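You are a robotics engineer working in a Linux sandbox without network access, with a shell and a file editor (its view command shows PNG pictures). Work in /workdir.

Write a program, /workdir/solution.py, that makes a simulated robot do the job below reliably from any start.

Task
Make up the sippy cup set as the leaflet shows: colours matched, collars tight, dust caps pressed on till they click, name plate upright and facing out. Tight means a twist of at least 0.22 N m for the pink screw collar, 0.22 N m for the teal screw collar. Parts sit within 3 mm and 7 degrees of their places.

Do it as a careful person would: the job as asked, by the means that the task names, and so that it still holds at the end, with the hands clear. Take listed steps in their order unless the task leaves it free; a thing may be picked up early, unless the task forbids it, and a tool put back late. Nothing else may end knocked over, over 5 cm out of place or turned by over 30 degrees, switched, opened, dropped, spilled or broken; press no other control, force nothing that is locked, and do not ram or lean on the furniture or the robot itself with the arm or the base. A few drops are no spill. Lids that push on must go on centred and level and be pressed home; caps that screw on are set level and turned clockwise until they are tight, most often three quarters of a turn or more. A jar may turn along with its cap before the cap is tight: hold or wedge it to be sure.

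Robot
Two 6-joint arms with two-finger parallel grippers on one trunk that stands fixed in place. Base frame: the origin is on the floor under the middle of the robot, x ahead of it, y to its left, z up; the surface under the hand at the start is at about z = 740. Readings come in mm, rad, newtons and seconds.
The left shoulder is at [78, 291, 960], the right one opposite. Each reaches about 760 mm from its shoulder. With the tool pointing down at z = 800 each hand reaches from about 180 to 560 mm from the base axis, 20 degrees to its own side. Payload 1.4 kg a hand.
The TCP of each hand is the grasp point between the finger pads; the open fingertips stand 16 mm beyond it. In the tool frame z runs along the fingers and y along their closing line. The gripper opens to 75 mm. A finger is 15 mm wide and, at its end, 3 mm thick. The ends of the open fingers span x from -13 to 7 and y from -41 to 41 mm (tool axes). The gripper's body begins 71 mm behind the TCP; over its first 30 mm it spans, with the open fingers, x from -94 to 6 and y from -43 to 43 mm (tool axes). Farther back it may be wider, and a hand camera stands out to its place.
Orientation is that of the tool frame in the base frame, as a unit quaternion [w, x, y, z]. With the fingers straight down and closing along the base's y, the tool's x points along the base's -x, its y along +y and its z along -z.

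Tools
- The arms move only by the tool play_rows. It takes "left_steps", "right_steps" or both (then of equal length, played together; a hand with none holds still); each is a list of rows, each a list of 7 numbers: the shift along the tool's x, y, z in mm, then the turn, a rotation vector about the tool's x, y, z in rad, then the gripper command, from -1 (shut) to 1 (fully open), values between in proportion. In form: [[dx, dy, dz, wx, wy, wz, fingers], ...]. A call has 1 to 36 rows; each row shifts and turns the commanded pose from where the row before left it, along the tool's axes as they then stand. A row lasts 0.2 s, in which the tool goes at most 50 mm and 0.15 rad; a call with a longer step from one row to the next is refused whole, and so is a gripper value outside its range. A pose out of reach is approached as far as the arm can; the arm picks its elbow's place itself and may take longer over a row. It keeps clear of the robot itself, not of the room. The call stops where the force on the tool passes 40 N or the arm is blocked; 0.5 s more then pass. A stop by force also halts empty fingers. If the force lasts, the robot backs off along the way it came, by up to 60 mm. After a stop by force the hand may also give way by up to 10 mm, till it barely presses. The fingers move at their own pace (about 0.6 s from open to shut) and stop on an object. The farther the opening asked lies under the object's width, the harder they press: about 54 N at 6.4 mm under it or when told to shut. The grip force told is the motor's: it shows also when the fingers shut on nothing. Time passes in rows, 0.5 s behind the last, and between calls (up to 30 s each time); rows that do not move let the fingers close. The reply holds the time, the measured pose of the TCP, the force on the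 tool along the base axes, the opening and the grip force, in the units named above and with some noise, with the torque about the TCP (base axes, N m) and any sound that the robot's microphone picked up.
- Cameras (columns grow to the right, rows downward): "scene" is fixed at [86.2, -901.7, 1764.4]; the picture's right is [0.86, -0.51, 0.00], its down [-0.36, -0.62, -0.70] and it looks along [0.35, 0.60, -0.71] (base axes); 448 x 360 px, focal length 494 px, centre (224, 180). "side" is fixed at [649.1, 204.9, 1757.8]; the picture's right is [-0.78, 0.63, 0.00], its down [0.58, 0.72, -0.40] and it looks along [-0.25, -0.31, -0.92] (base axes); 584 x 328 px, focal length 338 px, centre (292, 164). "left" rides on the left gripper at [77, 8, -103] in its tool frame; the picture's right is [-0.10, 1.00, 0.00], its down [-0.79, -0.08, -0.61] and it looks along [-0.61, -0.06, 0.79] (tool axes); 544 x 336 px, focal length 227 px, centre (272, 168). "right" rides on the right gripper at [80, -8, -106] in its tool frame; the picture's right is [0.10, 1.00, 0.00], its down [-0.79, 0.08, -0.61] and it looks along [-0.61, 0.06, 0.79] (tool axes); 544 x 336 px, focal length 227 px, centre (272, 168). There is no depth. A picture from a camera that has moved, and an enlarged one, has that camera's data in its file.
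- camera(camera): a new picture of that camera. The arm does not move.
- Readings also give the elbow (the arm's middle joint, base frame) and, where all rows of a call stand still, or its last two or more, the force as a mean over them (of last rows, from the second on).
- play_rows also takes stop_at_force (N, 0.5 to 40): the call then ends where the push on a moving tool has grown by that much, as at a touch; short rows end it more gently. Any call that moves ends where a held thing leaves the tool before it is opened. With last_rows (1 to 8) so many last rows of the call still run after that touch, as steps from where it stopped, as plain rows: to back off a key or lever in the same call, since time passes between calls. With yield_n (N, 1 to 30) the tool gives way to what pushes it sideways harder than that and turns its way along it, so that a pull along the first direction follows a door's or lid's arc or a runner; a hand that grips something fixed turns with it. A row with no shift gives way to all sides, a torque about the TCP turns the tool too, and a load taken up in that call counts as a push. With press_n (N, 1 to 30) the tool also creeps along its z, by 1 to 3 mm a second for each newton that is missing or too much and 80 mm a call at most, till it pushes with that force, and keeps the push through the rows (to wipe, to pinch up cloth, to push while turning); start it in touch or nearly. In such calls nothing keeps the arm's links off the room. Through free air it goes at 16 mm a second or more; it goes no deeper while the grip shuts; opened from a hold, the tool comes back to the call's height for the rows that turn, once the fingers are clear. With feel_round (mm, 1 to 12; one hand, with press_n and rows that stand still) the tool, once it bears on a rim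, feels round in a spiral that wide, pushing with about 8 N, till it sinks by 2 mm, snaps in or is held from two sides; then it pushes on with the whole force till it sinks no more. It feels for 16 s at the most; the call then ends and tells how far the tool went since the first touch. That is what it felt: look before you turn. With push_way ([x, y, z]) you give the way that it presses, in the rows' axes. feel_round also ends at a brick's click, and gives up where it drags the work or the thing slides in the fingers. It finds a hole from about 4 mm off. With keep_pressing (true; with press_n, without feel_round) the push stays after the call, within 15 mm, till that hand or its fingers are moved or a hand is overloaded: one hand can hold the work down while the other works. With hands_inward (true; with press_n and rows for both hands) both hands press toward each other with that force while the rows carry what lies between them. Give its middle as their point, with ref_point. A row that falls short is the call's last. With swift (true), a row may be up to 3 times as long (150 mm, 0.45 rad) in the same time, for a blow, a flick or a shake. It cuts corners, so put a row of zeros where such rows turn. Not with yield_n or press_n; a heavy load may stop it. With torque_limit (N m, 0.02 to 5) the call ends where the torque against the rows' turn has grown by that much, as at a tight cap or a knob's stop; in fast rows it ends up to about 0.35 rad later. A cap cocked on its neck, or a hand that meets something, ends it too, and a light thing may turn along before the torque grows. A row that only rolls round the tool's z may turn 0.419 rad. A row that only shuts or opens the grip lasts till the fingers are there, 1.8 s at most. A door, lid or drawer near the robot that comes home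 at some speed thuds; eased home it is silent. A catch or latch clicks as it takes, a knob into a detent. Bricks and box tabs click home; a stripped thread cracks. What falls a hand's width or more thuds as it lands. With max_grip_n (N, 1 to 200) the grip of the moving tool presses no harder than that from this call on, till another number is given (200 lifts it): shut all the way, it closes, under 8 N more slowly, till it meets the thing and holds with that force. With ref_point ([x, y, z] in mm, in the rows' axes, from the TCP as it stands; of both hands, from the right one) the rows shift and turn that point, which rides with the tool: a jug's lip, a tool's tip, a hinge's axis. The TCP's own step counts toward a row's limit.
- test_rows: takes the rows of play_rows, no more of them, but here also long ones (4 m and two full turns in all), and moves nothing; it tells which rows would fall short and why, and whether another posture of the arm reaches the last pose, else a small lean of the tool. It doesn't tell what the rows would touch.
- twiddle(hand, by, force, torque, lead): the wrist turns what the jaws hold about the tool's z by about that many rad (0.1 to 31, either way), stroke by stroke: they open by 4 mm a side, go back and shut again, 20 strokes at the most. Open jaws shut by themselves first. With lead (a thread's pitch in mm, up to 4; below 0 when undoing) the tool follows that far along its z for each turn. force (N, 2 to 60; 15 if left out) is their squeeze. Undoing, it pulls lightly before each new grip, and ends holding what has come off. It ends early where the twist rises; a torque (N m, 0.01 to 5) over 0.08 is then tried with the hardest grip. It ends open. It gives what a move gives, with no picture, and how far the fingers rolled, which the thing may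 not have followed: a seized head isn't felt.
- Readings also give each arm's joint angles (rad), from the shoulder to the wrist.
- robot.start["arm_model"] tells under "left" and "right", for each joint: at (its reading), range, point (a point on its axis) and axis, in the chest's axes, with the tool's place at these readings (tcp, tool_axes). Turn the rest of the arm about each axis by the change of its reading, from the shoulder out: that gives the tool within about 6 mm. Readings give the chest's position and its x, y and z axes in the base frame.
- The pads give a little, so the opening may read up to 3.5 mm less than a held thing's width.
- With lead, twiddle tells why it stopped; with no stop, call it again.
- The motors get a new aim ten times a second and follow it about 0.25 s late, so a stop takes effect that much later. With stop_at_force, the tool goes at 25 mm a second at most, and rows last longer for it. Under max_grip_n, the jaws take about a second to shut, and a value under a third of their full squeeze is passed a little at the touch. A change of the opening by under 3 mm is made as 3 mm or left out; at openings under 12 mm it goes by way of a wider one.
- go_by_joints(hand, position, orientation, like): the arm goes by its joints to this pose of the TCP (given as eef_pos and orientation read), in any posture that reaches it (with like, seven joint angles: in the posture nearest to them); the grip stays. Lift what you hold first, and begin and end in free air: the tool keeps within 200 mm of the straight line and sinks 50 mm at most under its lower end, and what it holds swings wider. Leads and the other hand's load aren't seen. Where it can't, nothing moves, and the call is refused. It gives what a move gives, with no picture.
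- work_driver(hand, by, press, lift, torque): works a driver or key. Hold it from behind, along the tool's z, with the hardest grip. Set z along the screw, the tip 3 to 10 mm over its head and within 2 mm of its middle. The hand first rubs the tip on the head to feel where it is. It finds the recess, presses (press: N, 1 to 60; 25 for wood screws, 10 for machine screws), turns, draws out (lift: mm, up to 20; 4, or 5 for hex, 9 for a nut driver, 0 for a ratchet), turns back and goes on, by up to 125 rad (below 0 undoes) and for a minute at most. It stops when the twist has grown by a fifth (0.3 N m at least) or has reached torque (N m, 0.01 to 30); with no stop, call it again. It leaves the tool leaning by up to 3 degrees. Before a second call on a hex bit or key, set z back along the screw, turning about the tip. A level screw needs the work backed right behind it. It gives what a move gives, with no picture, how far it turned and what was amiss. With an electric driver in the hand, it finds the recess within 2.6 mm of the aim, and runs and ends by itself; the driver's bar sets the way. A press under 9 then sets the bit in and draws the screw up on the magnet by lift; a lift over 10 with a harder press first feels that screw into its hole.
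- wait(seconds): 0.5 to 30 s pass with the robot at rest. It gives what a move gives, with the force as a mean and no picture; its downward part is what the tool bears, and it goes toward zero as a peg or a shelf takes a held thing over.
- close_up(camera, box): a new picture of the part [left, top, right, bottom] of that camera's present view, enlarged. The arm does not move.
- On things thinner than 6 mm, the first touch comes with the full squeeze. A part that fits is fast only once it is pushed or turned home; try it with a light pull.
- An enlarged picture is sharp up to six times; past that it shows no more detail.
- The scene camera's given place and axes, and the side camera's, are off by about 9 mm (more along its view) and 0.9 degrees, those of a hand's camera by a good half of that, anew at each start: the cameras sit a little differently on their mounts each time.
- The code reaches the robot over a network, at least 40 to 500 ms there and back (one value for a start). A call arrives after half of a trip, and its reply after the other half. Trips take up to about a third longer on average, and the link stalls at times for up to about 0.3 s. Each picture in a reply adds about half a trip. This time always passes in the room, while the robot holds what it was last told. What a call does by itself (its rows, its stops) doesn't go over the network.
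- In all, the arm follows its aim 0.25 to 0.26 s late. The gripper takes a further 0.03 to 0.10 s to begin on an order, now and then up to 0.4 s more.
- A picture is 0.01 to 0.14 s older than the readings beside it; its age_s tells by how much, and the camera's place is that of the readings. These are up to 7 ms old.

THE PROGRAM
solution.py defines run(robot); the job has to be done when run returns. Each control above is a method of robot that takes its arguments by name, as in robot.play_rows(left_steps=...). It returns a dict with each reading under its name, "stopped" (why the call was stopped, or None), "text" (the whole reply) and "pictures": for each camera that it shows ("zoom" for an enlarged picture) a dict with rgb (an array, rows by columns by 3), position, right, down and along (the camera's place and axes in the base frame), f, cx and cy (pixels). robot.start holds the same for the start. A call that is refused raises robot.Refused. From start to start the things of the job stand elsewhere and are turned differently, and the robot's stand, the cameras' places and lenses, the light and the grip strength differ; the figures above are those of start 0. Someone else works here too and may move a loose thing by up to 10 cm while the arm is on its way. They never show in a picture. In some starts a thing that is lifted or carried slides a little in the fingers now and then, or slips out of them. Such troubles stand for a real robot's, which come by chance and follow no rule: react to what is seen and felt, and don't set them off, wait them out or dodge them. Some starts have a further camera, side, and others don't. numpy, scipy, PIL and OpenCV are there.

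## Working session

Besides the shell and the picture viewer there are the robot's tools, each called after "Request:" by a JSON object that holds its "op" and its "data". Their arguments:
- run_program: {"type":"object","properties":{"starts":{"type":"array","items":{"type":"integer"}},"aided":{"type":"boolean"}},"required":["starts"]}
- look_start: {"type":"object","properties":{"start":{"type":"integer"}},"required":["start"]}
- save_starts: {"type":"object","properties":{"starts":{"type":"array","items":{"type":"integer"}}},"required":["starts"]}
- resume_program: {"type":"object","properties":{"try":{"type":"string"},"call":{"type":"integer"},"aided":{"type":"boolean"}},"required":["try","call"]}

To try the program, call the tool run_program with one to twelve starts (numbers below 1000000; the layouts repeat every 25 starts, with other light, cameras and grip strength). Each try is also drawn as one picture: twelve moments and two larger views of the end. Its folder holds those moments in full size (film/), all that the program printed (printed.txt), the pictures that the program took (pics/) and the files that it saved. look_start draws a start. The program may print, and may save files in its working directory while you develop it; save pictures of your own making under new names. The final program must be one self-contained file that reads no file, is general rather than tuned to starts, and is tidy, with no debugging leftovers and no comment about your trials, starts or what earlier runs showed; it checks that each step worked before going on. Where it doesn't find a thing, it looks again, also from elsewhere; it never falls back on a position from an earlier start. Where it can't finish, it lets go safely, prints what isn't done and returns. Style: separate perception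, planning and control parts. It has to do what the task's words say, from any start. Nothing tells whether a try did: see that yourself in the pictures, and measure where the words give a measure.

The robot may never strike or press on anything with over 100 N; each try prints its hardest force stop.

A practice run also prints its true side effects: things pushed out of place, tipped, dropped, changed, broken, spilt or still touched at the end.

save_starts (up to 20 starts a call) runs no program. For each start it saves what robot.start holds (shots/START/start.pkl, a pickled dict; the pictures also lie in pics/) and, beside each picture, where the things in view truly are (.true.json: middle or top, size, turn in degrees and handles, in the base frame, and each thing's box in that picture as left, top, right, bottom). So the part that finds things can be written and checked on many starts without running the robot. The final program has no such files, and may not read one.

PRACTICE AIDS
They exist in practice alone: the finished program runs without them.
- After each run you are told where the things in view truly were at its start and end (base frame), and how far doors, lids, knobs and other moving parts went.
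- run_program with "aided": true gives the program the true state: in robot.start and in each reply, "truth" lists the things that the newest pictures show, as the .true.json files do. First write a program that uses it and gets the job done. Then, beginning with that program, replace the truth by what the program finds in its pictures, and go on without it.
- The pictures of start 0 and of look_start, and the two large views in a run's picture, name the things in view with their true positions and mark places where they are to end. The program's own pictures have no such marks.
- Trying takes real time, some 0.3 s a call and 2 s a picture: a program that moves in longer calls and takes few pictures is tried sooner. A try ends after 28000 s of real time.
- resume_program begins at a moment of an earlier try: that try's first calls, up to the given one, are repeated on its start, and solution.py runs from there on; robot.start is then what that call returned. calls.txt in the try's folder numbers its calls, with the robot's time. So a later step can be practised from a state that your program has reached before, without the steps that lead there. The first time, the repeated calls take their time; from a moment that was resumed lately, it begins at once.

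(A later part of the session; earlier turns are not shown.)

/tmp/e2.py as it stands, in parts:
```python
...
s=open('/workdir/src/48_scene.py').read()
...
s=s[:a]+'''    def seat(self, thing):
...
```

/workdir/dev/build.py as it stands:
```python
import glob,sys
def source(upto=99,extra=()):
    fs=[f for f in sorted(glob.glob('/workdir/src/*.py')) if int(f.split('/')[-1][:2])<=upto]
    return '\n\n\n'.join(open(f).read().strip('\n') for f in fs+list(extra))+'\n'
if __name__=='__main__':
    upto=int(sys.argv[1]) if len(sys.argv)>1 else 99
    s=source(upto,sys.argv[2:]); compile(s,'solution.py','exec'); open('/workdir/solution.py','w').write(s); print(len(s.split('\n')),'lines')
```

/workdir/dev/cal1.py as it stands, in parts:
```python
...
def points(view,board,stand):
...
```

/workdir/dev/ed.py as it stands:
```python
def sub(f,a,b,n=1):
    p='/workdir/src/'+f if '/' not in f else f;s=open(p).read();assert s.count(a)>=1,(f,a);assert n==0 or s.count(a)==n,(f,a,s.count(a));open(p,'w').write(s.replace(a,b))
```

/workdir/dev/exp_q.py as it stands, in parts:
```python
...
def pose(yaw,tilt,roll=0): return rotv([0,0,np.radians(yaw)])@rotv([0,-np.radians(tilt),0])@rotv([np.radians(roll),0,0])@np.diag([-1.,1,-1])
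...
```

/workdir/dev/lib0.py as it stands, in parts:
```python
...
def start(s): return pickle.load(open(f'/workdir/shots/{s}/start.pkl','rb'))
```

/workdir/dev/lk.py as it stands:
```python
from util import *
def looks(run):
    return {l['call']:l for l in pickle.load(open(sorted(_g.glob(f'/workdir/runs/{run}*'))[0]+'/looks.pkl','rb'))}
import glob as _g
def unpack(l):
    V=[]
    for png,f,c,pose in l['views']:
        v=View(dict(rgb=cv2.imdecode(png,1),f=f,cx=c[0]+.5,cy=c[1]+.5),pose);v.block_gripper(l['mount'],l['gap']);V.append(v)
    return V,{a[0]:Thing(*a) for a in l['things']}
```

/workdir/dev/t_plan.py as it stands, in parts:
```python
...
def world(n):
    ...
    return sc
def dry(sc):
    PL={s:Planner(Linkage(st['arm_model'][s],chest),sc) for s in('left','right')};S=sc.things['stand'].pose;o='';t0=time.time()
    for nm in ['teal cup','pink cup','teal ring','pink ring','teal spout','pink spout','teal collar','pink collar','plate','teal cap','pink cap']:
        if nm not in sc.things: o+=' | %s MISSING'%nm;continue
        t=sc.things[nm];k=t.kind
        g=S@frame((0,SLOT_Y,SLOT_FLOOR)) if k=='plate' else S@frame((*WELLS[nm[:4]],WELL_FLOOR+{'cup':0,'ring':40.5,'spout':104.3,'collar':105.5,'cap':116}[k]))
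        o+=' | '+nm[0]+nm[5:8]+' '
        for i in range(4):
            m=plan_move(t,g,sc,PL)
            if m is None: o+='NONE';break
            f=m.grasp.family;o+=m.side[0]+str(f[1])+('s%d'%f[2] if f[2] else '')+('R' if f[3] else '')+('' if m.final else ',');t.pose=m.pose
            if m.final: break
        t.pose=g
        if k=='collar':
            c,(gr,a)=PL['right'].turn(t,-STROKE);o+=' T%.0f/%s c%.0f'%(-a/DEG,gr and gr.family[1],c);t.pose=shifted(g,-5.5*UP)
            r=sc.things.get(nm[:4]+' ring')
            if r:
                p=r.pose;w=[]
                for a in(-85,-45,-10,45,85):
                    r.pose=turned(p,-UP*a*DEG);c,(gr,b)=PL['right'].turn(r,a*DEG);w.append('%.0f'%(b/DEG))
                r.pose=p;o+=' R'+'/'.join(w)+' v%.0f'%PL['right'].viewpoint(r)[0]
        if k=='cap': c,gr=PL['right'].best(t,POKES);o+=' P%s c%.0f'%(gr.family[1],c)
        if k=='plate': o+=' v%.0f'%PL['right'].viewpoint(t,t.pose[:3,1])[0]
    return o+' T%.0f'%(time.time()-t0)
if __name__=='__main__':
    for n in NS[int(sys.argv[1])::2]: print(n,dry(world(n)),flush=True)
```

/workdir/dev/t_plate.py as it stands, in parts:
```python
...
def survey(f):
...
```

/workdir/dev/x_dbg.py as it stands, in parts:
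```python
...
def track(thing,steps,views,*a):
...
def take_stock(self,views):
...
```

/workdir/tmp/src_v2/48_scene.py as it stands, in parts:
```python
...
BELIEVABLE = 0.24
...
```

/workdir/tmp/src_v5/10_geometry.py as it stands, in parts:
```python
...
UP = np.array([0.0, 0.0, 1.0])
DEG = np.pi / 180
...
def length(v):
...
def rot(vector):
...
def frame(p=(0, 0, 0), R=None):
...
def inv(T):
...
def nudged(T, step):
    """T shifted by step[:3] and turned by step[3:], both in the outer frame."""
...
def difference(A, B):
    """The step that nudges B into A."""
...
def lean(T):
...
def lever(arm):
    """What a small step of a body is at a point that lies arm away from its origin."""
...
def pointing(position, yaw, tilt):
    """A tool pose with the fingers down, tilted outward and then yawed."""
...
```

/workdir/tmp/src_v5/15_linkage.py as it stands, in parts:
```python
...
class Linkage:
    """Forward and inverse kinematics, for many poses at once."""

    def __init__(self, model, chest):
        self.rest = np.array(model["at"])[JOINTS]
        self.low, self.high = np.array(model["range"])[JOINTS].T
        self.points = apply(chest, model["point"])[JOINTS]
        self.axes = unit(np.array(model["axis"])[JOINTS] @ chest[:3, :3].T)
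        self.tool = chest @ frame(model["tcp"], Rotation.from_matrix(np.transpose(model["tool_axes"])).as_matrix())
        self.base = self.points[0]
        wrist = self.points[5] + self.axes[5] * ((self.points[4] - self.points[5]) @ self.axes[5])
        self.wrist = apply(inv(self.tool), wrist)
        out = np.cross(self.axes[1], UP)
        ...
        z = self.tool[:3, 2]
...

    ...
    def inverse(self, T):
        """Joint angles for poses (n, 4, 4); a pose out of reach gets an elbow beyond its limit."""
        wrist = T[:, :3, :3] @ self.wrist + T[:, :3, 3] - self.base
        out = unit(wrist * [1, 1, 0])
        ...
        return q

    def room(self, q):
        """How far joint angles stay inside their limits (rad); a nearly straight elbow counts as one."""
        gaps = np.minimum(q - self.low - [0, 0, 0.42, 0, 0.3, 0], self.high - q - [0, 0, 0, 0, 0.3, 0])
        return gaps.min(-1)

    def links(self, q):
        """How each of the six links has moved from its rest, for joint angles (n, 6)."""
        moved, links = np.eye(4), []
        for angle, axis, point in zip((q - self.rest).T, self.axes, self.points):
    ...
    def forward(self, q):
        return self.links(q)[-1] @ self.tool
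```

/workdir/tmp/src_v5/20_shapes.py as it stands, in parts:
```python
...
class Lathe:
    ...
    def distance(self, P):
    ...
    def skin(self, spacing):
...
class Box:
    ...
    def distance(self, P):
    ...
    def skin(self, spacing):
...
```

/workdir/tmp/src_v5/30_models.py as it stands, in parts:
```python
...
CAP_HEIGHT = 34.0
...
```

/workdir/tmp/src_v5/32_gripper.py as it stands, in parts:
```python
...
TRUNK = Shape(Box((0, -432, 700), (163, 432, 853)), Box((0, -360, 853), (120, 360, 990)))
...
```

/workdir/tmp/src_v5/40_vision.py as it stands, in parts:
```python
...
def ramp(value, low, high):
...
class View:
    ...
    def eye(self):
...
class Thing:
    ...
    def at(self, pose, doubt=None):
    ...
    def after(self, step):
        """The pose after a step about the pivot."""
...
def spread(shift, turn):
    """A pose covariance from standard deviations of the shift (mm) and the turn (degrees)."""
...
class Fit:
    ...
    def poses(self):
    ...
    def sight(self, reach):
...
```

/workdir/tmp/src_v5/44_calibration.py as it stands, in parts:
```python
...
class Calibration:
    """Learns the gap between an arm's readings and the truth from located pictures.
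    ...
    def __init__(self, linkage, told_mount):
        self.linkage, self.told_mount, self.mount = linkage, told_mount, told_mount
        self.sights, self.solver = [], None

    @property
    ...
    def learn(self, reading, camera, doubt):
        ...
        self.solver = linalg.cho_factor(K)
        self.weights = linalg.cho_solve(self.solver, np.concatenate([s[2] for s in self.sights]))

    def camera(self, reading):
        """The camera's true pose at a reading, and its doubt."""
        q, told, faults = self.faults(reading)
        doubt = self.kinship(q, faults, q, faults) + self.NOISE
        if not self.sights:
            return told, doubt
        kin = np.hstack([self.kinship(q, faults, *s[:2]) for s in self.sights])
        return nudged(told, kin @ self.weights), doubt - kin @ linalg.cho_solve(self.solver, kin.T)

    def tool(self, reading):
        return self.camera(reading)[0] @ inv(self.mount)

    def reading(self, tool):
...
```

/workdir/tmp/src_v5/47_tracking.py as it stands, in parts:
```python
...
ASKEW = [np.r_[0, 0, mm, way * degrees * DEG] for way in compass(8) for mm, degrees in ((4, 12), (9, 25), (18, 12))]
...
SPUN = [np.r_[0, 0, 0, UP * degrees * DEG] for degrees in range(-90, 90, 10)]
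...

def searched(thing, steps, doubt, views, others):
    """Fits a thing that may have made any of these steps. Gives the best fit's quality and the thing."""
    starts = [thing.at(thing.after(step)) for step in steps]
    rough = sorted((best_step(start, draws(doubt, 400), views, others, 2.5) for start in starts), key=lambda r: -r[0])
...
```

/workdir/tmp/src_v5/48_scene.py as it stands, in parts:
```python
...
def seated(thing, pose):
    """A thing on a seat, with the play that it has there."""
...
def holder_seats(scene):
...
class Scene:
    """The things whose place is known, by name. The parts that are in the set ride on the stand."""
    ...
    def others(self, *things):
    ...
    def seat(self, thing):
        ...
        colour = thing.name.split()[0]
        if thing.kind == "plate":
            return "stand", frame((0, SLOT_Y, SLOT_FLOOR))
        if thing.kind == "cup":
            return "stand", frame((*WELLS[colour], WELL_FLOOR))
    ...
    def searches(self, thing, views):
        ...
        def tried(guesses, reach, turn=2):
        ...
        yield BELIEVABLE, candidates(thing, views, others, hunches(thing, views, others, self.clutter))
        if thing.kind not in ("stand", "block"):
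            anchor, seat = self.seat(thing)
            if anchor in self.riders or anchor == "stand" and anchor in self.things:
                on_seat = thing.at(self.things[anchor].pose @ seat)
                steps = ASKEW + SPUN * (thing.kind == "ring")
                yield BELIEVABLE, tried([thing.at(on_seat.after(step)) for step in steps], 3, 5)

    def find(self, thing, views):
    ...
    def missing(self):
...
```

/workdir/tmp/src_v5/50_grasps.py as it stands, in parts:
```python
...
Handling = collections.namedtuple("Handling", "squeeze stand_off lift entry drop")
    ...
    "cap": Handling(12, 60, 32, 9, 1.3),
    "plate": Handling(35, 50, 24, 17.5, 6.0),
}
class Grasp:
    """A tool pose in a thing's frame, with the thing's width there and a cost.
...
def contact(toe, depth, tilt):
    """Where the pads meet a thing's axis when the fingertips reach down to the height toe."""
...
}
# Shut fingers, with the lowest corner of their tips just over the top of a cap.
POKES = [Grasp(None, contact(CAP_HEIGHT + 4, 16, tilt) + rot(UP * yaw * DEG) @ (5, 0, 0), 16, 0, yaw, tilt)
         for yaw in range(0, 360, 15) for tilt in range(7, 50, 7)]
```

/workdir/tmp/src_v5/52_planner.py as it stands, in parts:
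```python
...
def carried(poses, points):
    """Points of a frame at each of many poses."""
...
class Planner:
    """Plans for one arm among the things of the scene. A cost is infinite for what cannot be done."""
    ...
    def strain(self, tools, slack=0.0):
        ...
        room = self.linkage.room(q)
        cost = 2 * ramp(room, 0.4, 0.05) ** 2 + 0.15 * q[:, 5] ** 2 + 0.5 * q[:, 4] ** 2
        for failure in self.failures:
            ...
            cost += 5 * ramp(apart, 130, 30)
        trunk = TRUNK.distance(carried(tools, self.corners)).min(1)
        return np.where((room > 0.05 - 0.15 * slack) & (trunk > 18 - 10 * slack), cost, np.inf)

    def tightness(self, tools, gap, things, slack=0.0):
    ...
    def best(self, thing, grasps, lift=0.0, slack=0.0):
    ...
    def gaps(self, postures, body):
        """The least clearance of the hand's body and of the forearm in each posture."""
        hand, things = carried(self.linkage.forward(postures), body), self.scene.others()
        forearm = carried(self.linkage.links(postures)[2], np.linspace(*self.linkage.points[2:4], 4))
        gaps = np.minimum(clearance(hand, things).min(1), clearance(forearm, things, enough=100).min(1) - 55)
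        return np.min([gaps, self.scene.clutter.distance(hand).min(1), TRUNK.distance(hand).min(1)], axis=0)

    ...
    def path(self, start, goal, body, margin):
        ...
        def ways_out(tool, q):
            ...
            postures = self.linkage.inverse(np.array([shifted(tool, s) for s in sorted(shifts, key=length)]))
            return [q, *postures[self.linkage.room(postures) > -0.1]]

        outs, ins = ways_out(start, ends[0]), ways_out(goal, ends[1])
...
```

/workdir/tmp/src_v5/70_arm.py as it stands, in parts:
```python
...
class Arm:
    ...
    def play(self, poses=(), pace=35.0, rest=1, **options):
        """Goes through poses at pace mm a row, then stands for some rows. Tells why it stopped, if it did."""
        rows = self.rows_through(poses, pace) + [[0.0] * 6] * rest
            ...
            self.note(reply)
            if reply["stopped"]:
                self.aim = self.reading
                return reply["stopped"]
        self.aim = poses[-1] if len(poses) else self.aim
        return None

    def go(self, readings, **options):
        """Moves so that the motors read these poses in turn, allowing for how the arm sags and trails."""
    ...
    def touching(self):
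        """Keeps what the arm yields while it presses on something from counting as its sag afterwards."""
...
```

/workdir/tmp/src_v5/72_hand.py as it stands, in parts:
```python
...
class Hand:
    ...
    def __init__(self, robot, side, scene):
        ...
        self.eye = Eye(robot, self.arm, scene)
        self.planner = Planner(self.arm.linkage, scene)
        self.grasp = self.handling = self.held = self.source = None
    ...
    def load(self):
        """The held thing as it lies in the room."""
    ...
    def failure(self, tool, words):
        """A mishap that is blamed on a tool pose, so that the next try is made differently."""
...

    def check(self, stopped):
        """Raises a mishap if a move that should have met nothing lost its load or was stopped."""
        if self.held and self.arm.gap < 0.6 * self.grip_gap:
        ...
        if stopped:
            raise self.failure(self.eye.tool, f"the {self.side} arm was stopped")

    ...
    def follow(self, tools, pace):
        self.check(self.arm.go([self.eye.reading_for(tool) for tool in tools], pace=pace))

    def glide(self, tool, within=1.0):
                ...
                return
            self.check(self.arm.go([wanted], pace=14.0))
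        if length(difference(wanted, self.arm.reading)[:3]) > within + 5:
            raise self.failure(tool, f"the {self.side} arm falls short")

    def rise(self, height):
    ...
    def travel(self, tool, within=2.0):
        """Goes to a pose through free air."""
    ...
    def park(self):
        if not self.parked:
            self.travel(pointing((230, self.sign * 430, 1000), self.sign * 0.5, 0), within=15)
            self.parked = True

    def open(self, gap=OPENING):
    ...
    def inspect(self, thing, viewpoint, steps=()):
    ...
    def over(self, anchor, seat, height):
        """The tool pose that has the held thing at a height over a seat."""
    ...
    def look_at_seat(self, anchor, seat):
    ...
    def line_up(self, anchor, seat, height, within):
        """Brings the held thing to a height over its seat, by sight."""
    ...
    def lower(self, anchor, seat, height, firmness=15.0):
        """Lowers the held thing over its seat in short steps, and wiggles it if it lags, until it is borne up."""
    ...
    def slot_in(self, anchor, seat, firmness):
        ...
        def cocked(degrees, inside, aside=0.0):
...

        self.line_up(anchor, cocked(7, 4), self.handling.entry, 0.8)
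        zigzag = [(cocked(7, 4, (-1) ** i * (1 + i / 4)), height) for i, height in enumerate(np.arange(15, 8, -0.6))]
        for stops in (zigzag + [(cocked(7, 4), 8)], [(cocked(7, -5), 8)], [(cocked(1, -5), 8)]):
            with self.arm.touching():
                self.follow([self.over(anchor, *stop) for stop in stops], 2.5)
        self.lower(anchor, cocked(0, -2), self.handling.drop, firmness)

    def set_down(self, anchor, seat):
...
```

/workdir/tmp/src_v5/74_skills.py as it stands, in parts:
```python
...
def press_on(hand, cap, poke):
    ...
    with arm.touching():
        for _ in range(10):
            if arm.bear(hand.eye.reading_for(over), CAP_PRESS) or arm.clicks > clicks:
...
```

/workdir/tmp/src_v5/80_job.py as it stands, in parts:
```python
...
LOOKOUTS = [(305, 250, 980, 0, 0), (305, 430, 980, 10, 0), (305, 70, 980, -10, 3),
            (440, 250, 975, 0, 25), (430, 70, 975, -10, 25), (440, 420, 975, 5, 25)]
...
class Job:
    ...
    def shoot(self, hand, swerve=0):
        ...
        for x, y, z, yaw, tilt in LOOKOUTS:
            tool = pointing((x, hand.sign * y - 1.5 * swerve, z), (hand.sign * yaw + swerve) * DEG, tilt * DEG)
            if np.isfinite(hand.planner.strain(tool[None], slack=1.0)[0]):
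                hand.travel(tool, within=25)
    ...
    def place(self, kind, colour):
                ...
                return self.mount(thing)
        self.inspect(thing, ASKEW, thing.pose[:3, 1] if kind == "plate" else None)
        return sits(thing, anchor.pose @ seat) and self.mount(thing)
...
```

```bash
cd /workdir/dev; cat > /tmp/e.py <<'E'
from ed import sub
# A
sub('70_arm.py','''            if reply["stopped"]:
                self.aim = self.reading
                return reply["stopped"]
        self.aim = poses[-1] if len(poses) else self.aim
        return None
''','''            if reply["stopped"] or "out of reach" in reply["text"]:
                self.aim = self.reading
                return True
        self.aim = poses[-1] if len(poses) else self.aim
        return False
''')
sub('70_arm.py','then stands for some rows. Tells why it stopped, if it did."""','then stands for some rows. Tells whether it stopped short."""')
sub('72_hand.py','''    def check(self, stopped):
        """Raises a mishap if a move that should have met nothing lost its load or was stopped."""''','''    def check(self, stopped, goal=None):
        """Raises a mishap if a move that should have met nothing lost its load or stopped short of its goal."""''')
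sub('72_hand.py','''raise self.failure(self.eye.tool, f"the {self.side} arm was stopped")''','''raise self.failure(self.eye.tool if goal is None else goal, f"the {self.side} arm stopped short")''')
sub('72_hand.py','''for tool in tools], pace=pace))''','''for tool in tools], pace=pace), tools[-1])''')
sub('72_hand.py','''            self.check(self.arm.go([wanted], pace=14.0))
        if length(difference(wanted, self.arm.reading)[:3]) > within + 5:
            raise self.failure(tool, f"the {self.side} arm falls short")
''','''            self.check(self.arm.go([wanted], pace=14.0), tool)
        self.check(length(difference(wanted, self.arm.reading)[:3]) > within + 5, tool)
''')
sub('72_hand.py','''        self.planner = Planner(self.arm.linkage, scene)''','''        self.planner = Planner(self.eye.calibration.true_linkage, scene)''')
sub('72_hand.py','''            self.travel(pointing((230, self.sign * 430, 1000), self.sign * 0.5, 0), within=15)
''','''            self.travel(self.eye.calibration.tool(pointing((230, self.sign * 430, 1000), self.sign * 0.5, 0)), 15)
''')
sub('80_job.py','''            tool = pointing((x, hand.sign * y - 1.5 * swerve, z), (hand.sign * yaw + swerve) * DEG, tilt * DEG)
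''','''            reading = pointing((x, hand.sign * y - 1.5 * swerve, z), (hand.sign * yaw + swerve) * DEG, tilt * DEG)
            tool = hand.eye.calibration.tool(reading)
''')
# B
sub('15_linkage.py','''    """Forward and inverse kinematics, for many poses at once."""
''','''    """Forward and inverse kinematics, for many poses at once.

    Where the arm truly has its tool at a pose, its motors read base_offset @ pose @ tool_offset.
    """
''')
sub('15_linkage.py','''        self.base = self.points[0]
''','''        self.base, self.base_offset, self.tool_offset = self.points[0], np.eye(4), np.eye(4)
''')
sub('15_linkage.py','''        wrist = T[:, :3, :3] @ self.wrist''','''        T = self.base_offset @ T @ self.tool_offset
        wrist = T[:, :3, :3] @ self.wrist''')
sub('15_linkage.py','''[0, 0, 0.42, 0, 0.3, 0]''','''[0, 0, 0.33, 0, 0.3, 0]''')
sub('15_linkage.py','''moved, links = np.eye(4), []''','''moved, links = inv(self.base_offset), []''')
sub('15_linkage.py','''        return self.links(q)[-1] @ self.tool
''','''        return self.links(q)[-1] @ self.tool @ inv(self.tool_offset)
''')
sub('44_calibration.py','''        self.sights, self.solver = [], None
''','''        self.sights, self.solver, self.true_linkage = [], None, copy.copy(linkage)
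''')
sub('44_calibration.py','''np.concatenate([s[2] for s in self.sights]))
''','''np.concatenate([s[2] for s in self.sights]))
        self.fit_offsets()

    def fit_offsets(self):
        """Sums the gap up in two offsets of the linkage, which is near enough for planning."""
        readings = self.linkage.forward(np.array([sight[0] for sight in self.sights]))
        tools = [nudged(T @ self.told_mount, sight[2]) @ inv(self.mount) for T, sight in zip(readings, self.sights)]
        weights = np.repeat([1.0, 150.0], 3)
        slopes = [weights[:, None] * np.c_[lever(T[:3, 3]), linalg.block_diag(T[:3, :3], T[:3, :3])] for T in tools]
        gaps = [weights * difference(reading, tool) for reading, tool in zip(readings, tools)]
        slopes, gaps = np.vstack([*slopes, 0.15 * np.diag(np.tile(weights, 2))]), np.concatenate([*gaps, np.zeros(12)])
        steps = np.linalg.lstsq(slopes, gaps, rcond=None)[0].reshape(2, 6)
        self.true_linkage.base_offset, self.true_linkage.tool_offset = (nudged(np.eye(4), step) for step in steps)
''')
sub('52_planner.py','''2 * ramp(room, 0.4, 0.05) ** 2''','''2.5 * ramp(room, 0.45, 0.07) ** 2''')
sub('52_planner.py','''        trunk = TRUNK.distance(carried(tools, self.corners)).min(1)
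        return np.where((room > 0.05 - 0.15 * slack) & (trunk > 18 - 10 * slack), cost, np.inf)
''','''        return np.where((room > 0.08 - 0.07 * slack) & (self.trunk_gaps(tools) > 18 - 10 * slack), cost, np.inf)

    def trunk_gaps(self, tools):
        """How far the hand stays from the robot's trunk, both in truth and as its motors read."""
        readings = self.linkage.base_offset @ tools @ self.linkage.tool_offset
        return np.min([TRUNK.distance(carried(poses, self.corners)).min(1) for poses in (tools, readings)], axis=0)
''')
sub('52_planner.py','''        hand, things = carried(self.linkage.forward(postures), body), self.scene.others()
''','''        tools = self.linkage.forward(postures)
        hand, things = carried(tools, body), self.scene.others()
''')
sub('52_planner.py','''TRUNK.distance(hand).min(1)], axis=0)''','''self.trunk_gaps(tools)], axis=0)''')
sub('52_planner.py','''            return [q, *postures[self.linkage.room(postures) > -0.1]]
''','''            postures[:, 3] = np.minimum(postures[:, 3], self.linkage.high[3] - 0.12)
            return [q, *postures[self.linkage.room(postures) > 0.08]]
''')
# C
sub('74_skills.py','for _ in range(10):','for _ in range(30):')
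sub('50_grasps.py','''POKES = [Grasp(None, contact(CAP_HEIGHT + 4, 16, tilt) + rot(UP * yaw * DEG) @ (5, 0, 0), 16, 0, yaw, tilt)
         for yaw in range(0, 360, 15) for tilt in range(7, 50, 7)]''','''POKES = [Grasp(None, contact(CAP_HEIGHT + 4, 16, tilt) + rot(UP * yaw * DEG) @ (5, 0, 0), 16, 0, yaw, tilt,
               cost=(tilt / 20) ** 2)
         for yaw in range(0, 360, 15) for tilt in range(7, 50, 7)]''')
sub('50_grasps.py','# Shut fingers, with the lowest corner of their tips just over the top of a cap.','# Shut fingers, with the lowest corner of their tips just over the top of a cap. The wrist yields when they slant.')
# D
sub('50_grasps.py','"plate": Handling(35,','"plate": Handling(48,')
sub('47_tracking.py','''

def searched(''','''

def askew(thing):
    """The steps by which a part may be caught askew on its seat. The plate can only be so in its own plane."""
    if thing.kind != "plate":
        return ASKEW
    along, across = thing.pose[:3, :2].T
    return [np.r_[along * mm + UP * lift, across * degrees * DEG]
            for mm in (-8, 0, 8) for lift, degrees in ((0, 0), (7, -9), (7, 9), (14, 0))]


def searched(''')
sub('48_scene.py','''        if thing.kind == "plate":
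            yield BELIEVABLE, tried([seated(thing, seat) for seat in holder_seats(self)], 0)
''','''        anchor, seat = self.seat(thing) if thing.kind not in ("stand", "block") else (None, None)
        seats = [self.things[anchor].pose @ seat] if anchor in {"stand", *self.riders} & self.things.keys() else []
        if thing.kind == "plate":
            yield 1.2 * BELIEVABLE, tried([seated(thing, pose) for pose in holder_seats(self) + seats], 0)
''')
sub('48_scene.py','''        if thing.kind not in ("stand", "block"):
            anchor, seat = self.seat(thing)
            if anchor in self.riders or anchor == "stand" and anchor in self.things:
                on_seat = thing.at(self.things[anchor].pose @ seat)
                steps = ASKEW + SPUN * (thing.kind == "ring")
                yield BELIEVABLE, tried([thing.at(on_seat.after(step)) for step in steps], 3, 5)
''','''        for on_seat in map(thing.at, seats):
            steps = askew(on_seat) + SPUN * (thing.kind == "ring")
            yield BELIEVABLE, tried([thing.at(on_seat.after(step)) for step in steps], 3, 5)
''')
sub('80_job.py','self.inspect(thing, ASKEW, thing.pose','self.inspect(thing, askew(thing), thing.pose')
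sub('72_hand.py','''        self.line_up(anchor, cocked(7, 4), self.handling.entry, 0.8)
        zigzag = [(cocked(7, 4, (-1) ** i * (1 + i / 4)), height) for i, height in enumerate(np.arange(15, 8, -0.6))]
        for stops in (zigzag + [(cocked(7, 4), 8)], [(cocked(7, -5), 8)], [(cocked(1, -5), 8)]):
            with self.arm.touching():
                self.follow([self.over(anchor, *stop) for stop in stops], 2.5)
        self.lower(anchor, cocked(0, -2), self.handling.drop, firmness)
''','''        def rub(*stops):
            with self.arm.touching():
                self.follow([self.over(anchor, *stop) for stop in stops], 2.5)

        self.line_up(anchor, cocked(7, 4), self.handling.entry, 0.8)
        for widths, heights in (((1, 4), (15, 8)), ((4, 7), (10, 8)), ((7, 9), (9, 7))):
            zigzag = zip(np.linspace(*widths, 10) * np.tile([1, -1], 5), np.linspace(*heights, 10))
            rub(*[(cocked(7, 4, aside), height) for aside, height in zigzag], (cocked(7, 4), 8))
            self.look_at_seat(anchor, seat)
            if self.load.skin[:, 2].min() < anchor.skin[:, 2].max() - 2.5:
                rub((cocked(7, -5), 8))
                rub((cocked(1, -5), 8))
                return self.lower(anchor, cocked(0, -2), self.handling.drop, firmness)
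''')
E
./py /tmp/e.py; cat > /tmp/t.py <<'E'
from util import *
st=start(0);chest=frame(st['chest position'],np.array(st['chest axes']).T)
L=Linkage(st['arm_model']['left'],chest);P=Planner(L,Scene())
for sw in (0,35,-35):
  for x,y,z,yaw,tilt in LOOKOUTS:
    T=pointing((x,y-1.5*sw,z),(yaw+sw)*DEG,tilt*DEG);q=L.inverse(T[None]);print(sw,(x,y),q[0],L.room(q),P.trunk_gaps(T[None]))
T=pointing((230,430,1000),.5,0);q=L.inverse(T[None]);print(q,L.room(q),P.trunk_gaps(T[None]))
E
./py /tmp/t.py
```

```text
0 (305, 250) [0.17 0.08 1.74 1.32 1.57 0.17] [0.22] [118.19]
0 (305, 430) [-0.45  0.18  1.63  1.33  1.57 -0.27] [0.2] [125.88]
0 (305, 70) [0.7  0.35 1.4  1.34 1.6  0.53] [0.19] [109.35]
0 (440, 250) [0.14 0.19 1.65 0.87 1.63 0.13] [0.67] [187.33]
0 (430, 70) [0.58 0.42 1.35 0.97 1.74 0.37] [0.57] [175.9]
0 (440, 420) [-0.32  0.25  1.57  0.89  1.47 -0.22] [0.65] [191.33]
35 (305, 250) [0.27 0.07 1.75 1.32 1.57 0.88] [0.22] [121.13]
35 (305, 430) [-0.37  0.09  1.73  1.32  1.57  0.41] [0.22] [127.08]
35 (305, 70) [0.77 0.44 1.28 1.41 1.62 1.2 ] [0.13] [110.88]
35 (440, 250) [0.33 0.32 1.47 1.08 1.92 0.89] [0.45] [198.6]
35 (430, 70) [0.71 0.71 0.87 1.37 1.97 1.11] [0.16] [180.75]
35 (440, 420) [-0.13  0.23  1.59  0.94  1.8   0.52] [0.6] [204.21]
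-35 (305, 250) [ 0.08  0.04  1.79  1.32  1.57 -0.53] [0.22] [121.13]
-35 (305, 430) [-0.52  0.22  1.58  1.34  1.57 -0.96] [0.2] [184.43]
-35 (305, 70) [ 0.64  0.24  1.55  1.3   1.56 -0.14] [0.24] [121.27]
-35 (440, 250) [-0.06  0.22  1.6   0.96  1.31 -0.62] [0.57] [198.64]
-35 (430, 70) [ 0.42  0.31  1.5   0.92  1.42 -0.33] [0.61] [201.11]
-35 (440, 420) [-0.49  0.43  1.31  1.15  1.2  -0.97] [0.38] [239.32]
[[-0.63 -0.05  1.8   1.4   1.57 -0.13]] [0.14] [106.13]
```

```bash
cd /workdir/dev; cat > /tmp/e.py <<'E'
from ed import sub
f='/workdir/dev/t_plan.py'
sub(f,'''def dry(sc):
    PL={s:Planner(Linkage(st['arm_model'][s],chest),sc) for s in('left','right')}''','''def linkage(s,run):
    import glob
    if not run: return Linkage(st['arm_model'][s],chest)
    r=glob.glob('/workdir/runs/%s*'%run)[0];s0=pickle.load(open(r+'/start.pkl','rb'));f=max(glob.glob(r+'/state_*'),key=lambda f:int(f.split('_')[-1][:-4]));h=pickle.load(open(f,'rb'))['hands'][s]
    c=Calibration(Linkage(s0['arm_model'][s],frame(s0['chest position'],np.array(s0['chest axes']).T)),h['told']);c.mount=h['mount'];c.sights=h['sights'];c.fit_offsets();return c.true_linkage
def dry(sc,run=None):
    PL={s:Planner(linkage(s,run),sc) for s in('left','right')}''')
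sub(f,"print(n,dry(world(n)),flush=True)","print(n,dry(world(n),sys.argv[2] if len(sys.argv)>2 else None),flush=True)")
sub(f,"c,gr=PL['right'].best(t,POKES);o+=' P%s c%.0f'%(gr.family[1],c)","c,gr=PL['right'].best(t,POKES);o+=' P%s c%.0f'%(gr.family[1],c)")
E
./py /tmp/e.py; (timeout 560 ./py t_plan.py 0 025_start131 > /tmp/p0.txt 2>&1 &  timeout 560 ./py t_plan.py 1 025_start131 > /tmp/p1.txt 2>&1; wait); cat /tmp/p0.txt /tmp/p1.txt
```

```text
1  | tcup r42 | pcup r35 | trin r28 | prin l21,r28 | tspo l35,r35 | pspo l63 | tcol r28 T122/28 c5 R-85/-45/-10/45/85 v2 | pcol r28 T122/35 c5 R-85/-45/-10/45/85 v2 | p r20 v3 | tcap r21 P28 c3 | pcap r49 P28 c3 T41
9  | tcup l125s10,r63s-10 | pcup r42 | trin r28 | prin l28,r49 | tspo l28,r35 | pspo r35 | tcol r28 T122/35 c5 R-85/-45/-10/45/85 v2 | pcol r35 T103/35 c6 R-85/-45/-10/45/85 v2 | p r20 v3 | tcap r28 P28 c3 | pcap r42 P28 c3 T46
103  | tcup r56 | pcup l49 | trin r42 | prin l49 | tspo l28,r28 | pspo l49 | tcol r28 T131/42 c5 R-85/-45/-10/45/85 v2 | pcol r35 T103/42 c8 R-85/-45/-10/45/85 v2 | p r20 v3 | tcap r28 P28 c3 | pcap l49 P35 c4 T35
105  | tcup r42 | pcup r42 | trin r42 | prin l80R,l42 | tspo l28,r28 | pspo l49 | tcol r28 T131/35 c5 R-85/-45/-10/45/85 v2 | pcol r35 T103/35 c7 R-85/-45/-10/45/85 v2 | p r20 v3 | tcap r28 P28 c3 | pcap l49 P28 c4 T62
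114  | tcup l104,l56,r28 | pcup r28 | trin r28 | prin l56 | tspo r35 | pspo l35,r28 | tcol r28 T122/28 c5 R-85/-45/-10/45/85 v2 | pcol r28 T122/35 c5 R-85/-45/-10/45/85 v2 | p r20 v3 | tcap r28 P28 c3 | pcap l35,r28 P28 c3 T49
122  | tcup r28 | pcup r28 | trin r28 | prin l28,r28 | tspo r35 | pspo r49 | tcol r28 T141/28 c3 R-85/-45/-10/45/85 v2 | pcol r28 T141/28 c3 R-85/-45/-10/45/85 v2 | p r20 v3 | tcap r28 P21 c2 | pcap r28 P21 c2 T30
8  | tcup r21 | pcup r28 | trin r28 | prin r35 | tspo l28,r28 | pspo r35 | tcol r28 T150/21 c2 R-85/-45/-10/45/85 v2 | pcol r28 T150/28 c3 R-85/-45/-10/45/85 v2 | p r15 v5 | tcap r28 P21 c2 | pcap r28 P21 c2 T20
15  | tcup r28 | pcup r28 | trin r28 | prin l80R,r35 | tspo r35 | pspo r42 | tcol r28 T150/21 c3 R-85/-45/-10/45/85 v2 | pcol r28 T150/14 c3 R-85/-45/-10/45/85 v2 | p r20 v3 | tcap r28 P21 c2 | pcap r28 P21 c2 T36
104  | tcup r35 | pcup r28 | trin r28 | prin l42,r28 | tspo l35,r28 | pspo l35,r28 | tcol r28 T131/35 c5 R-85/-45/-10/45/85 v2 | pcol r28 T131/35 c5 R-85/-45/-10/45/85 v2 | p r20 v3 | tcap r35 P28 c3 | pcap r35 P28 c3 T26
107  | tcup r28 | pcup r28 | trin r28 | prin l28,r28 | tspo l28,r28 | pspo l28,r28 | tcol r28 T131/28 c4 R-85/-45/-10/45/85 v2 | pcol r28 T131/28 c4 R-85/-45/-10/45/85 v2 | p r20 v3 | tcap r28 P21 c2 | pcap r28 P21 c2 T33
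118  | tcup r28 | pcup r28 | trin r28 | prin r28 | tspo l35,r28 | pspo l28,r28 | tcol r28 T122/28 c4 R-85/-45/-10/45/85 v2 | pcol r28 T150/28 c3 R-85/-45/-10/45/85 v2 | p r20 v3 | tcap r28 P28 c3 | pcap r28 P21 c2 T23
```

```bash
cd /workdir/dev; cat > /tmp/t.py <<'E'
from t_plate import *
for f in ['025_start135/survey_961','025_start135/survey_1013','025_start135/survey_365']:
    v,sc=survey('/workdir/runs/%s.pkl'%f);t0=time.time();sc.take_stock(v);print(f,sc.things['plate'].pose[:3,3],lean(sc.things['plate'].pose)/DEG,[t.name for t in sc.missing()],time.time()-t0)
from lk import *
def D(A,B): return difference(A,B)*[1,1,1,57.3,57.3,57.3]
for run,c in (('025_start135',935),('025_start127',781),('025_start131',1098),('025_start139',1178),('025_start134',1104),('025_start129',1158)):
    l=looks(run)[c];V,T=unpack(l);p=T['plate'].at(l['p0'],spread(1.5,3));p0=p.pose
    q,_=track(p,askew(p),V,[T['board']],[t for t in T.values() if t.name!='plate'],spread(.3,.05));print(run,q,D(p.pose,p0))
E
./py /tmp/t.py; cd ..; python3 dev/build.py 99 dev/x_dbg.py
```

```text
025_start135/survey_961 [ 447.95 -320.19  760.99] 0.5531051703621501 [] 0.6937265396118164
025_start135/survey_1013 [ 447.89 -320.03  760.97] 0.6167480381334541 [] 0.6602780818939209
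025_start135/survey_365 [ 364.88 -390.13  749.01] 0.01587455660518373 [] 3.0934982299804688
025_start135 0.8225041914550981 [-0.93 -0.27 -0.18  0.04 -0.52  0.21]
025_start127 0.6887512496786142 [ 1.26 -4.9   6.53 -8.99 -0.93  2.03]
025_start131 0.656062127015929 [-0.44 -7.94  7.18 -9.69 -0.07  0.71]
025_start139 0.7307054763179206 [-0.66 -0.12 -0.11 -0.29 -4.62 -0.22]
025_start134 0.8116307256717274 [-1.23 -0.82 -0.08 -0.06  3.27  0.32]
025_start129 0.7344513558965738 [ 0.03 -0.07 -0.69  0.48 -1.01  1.1 ]
2640 lines
```

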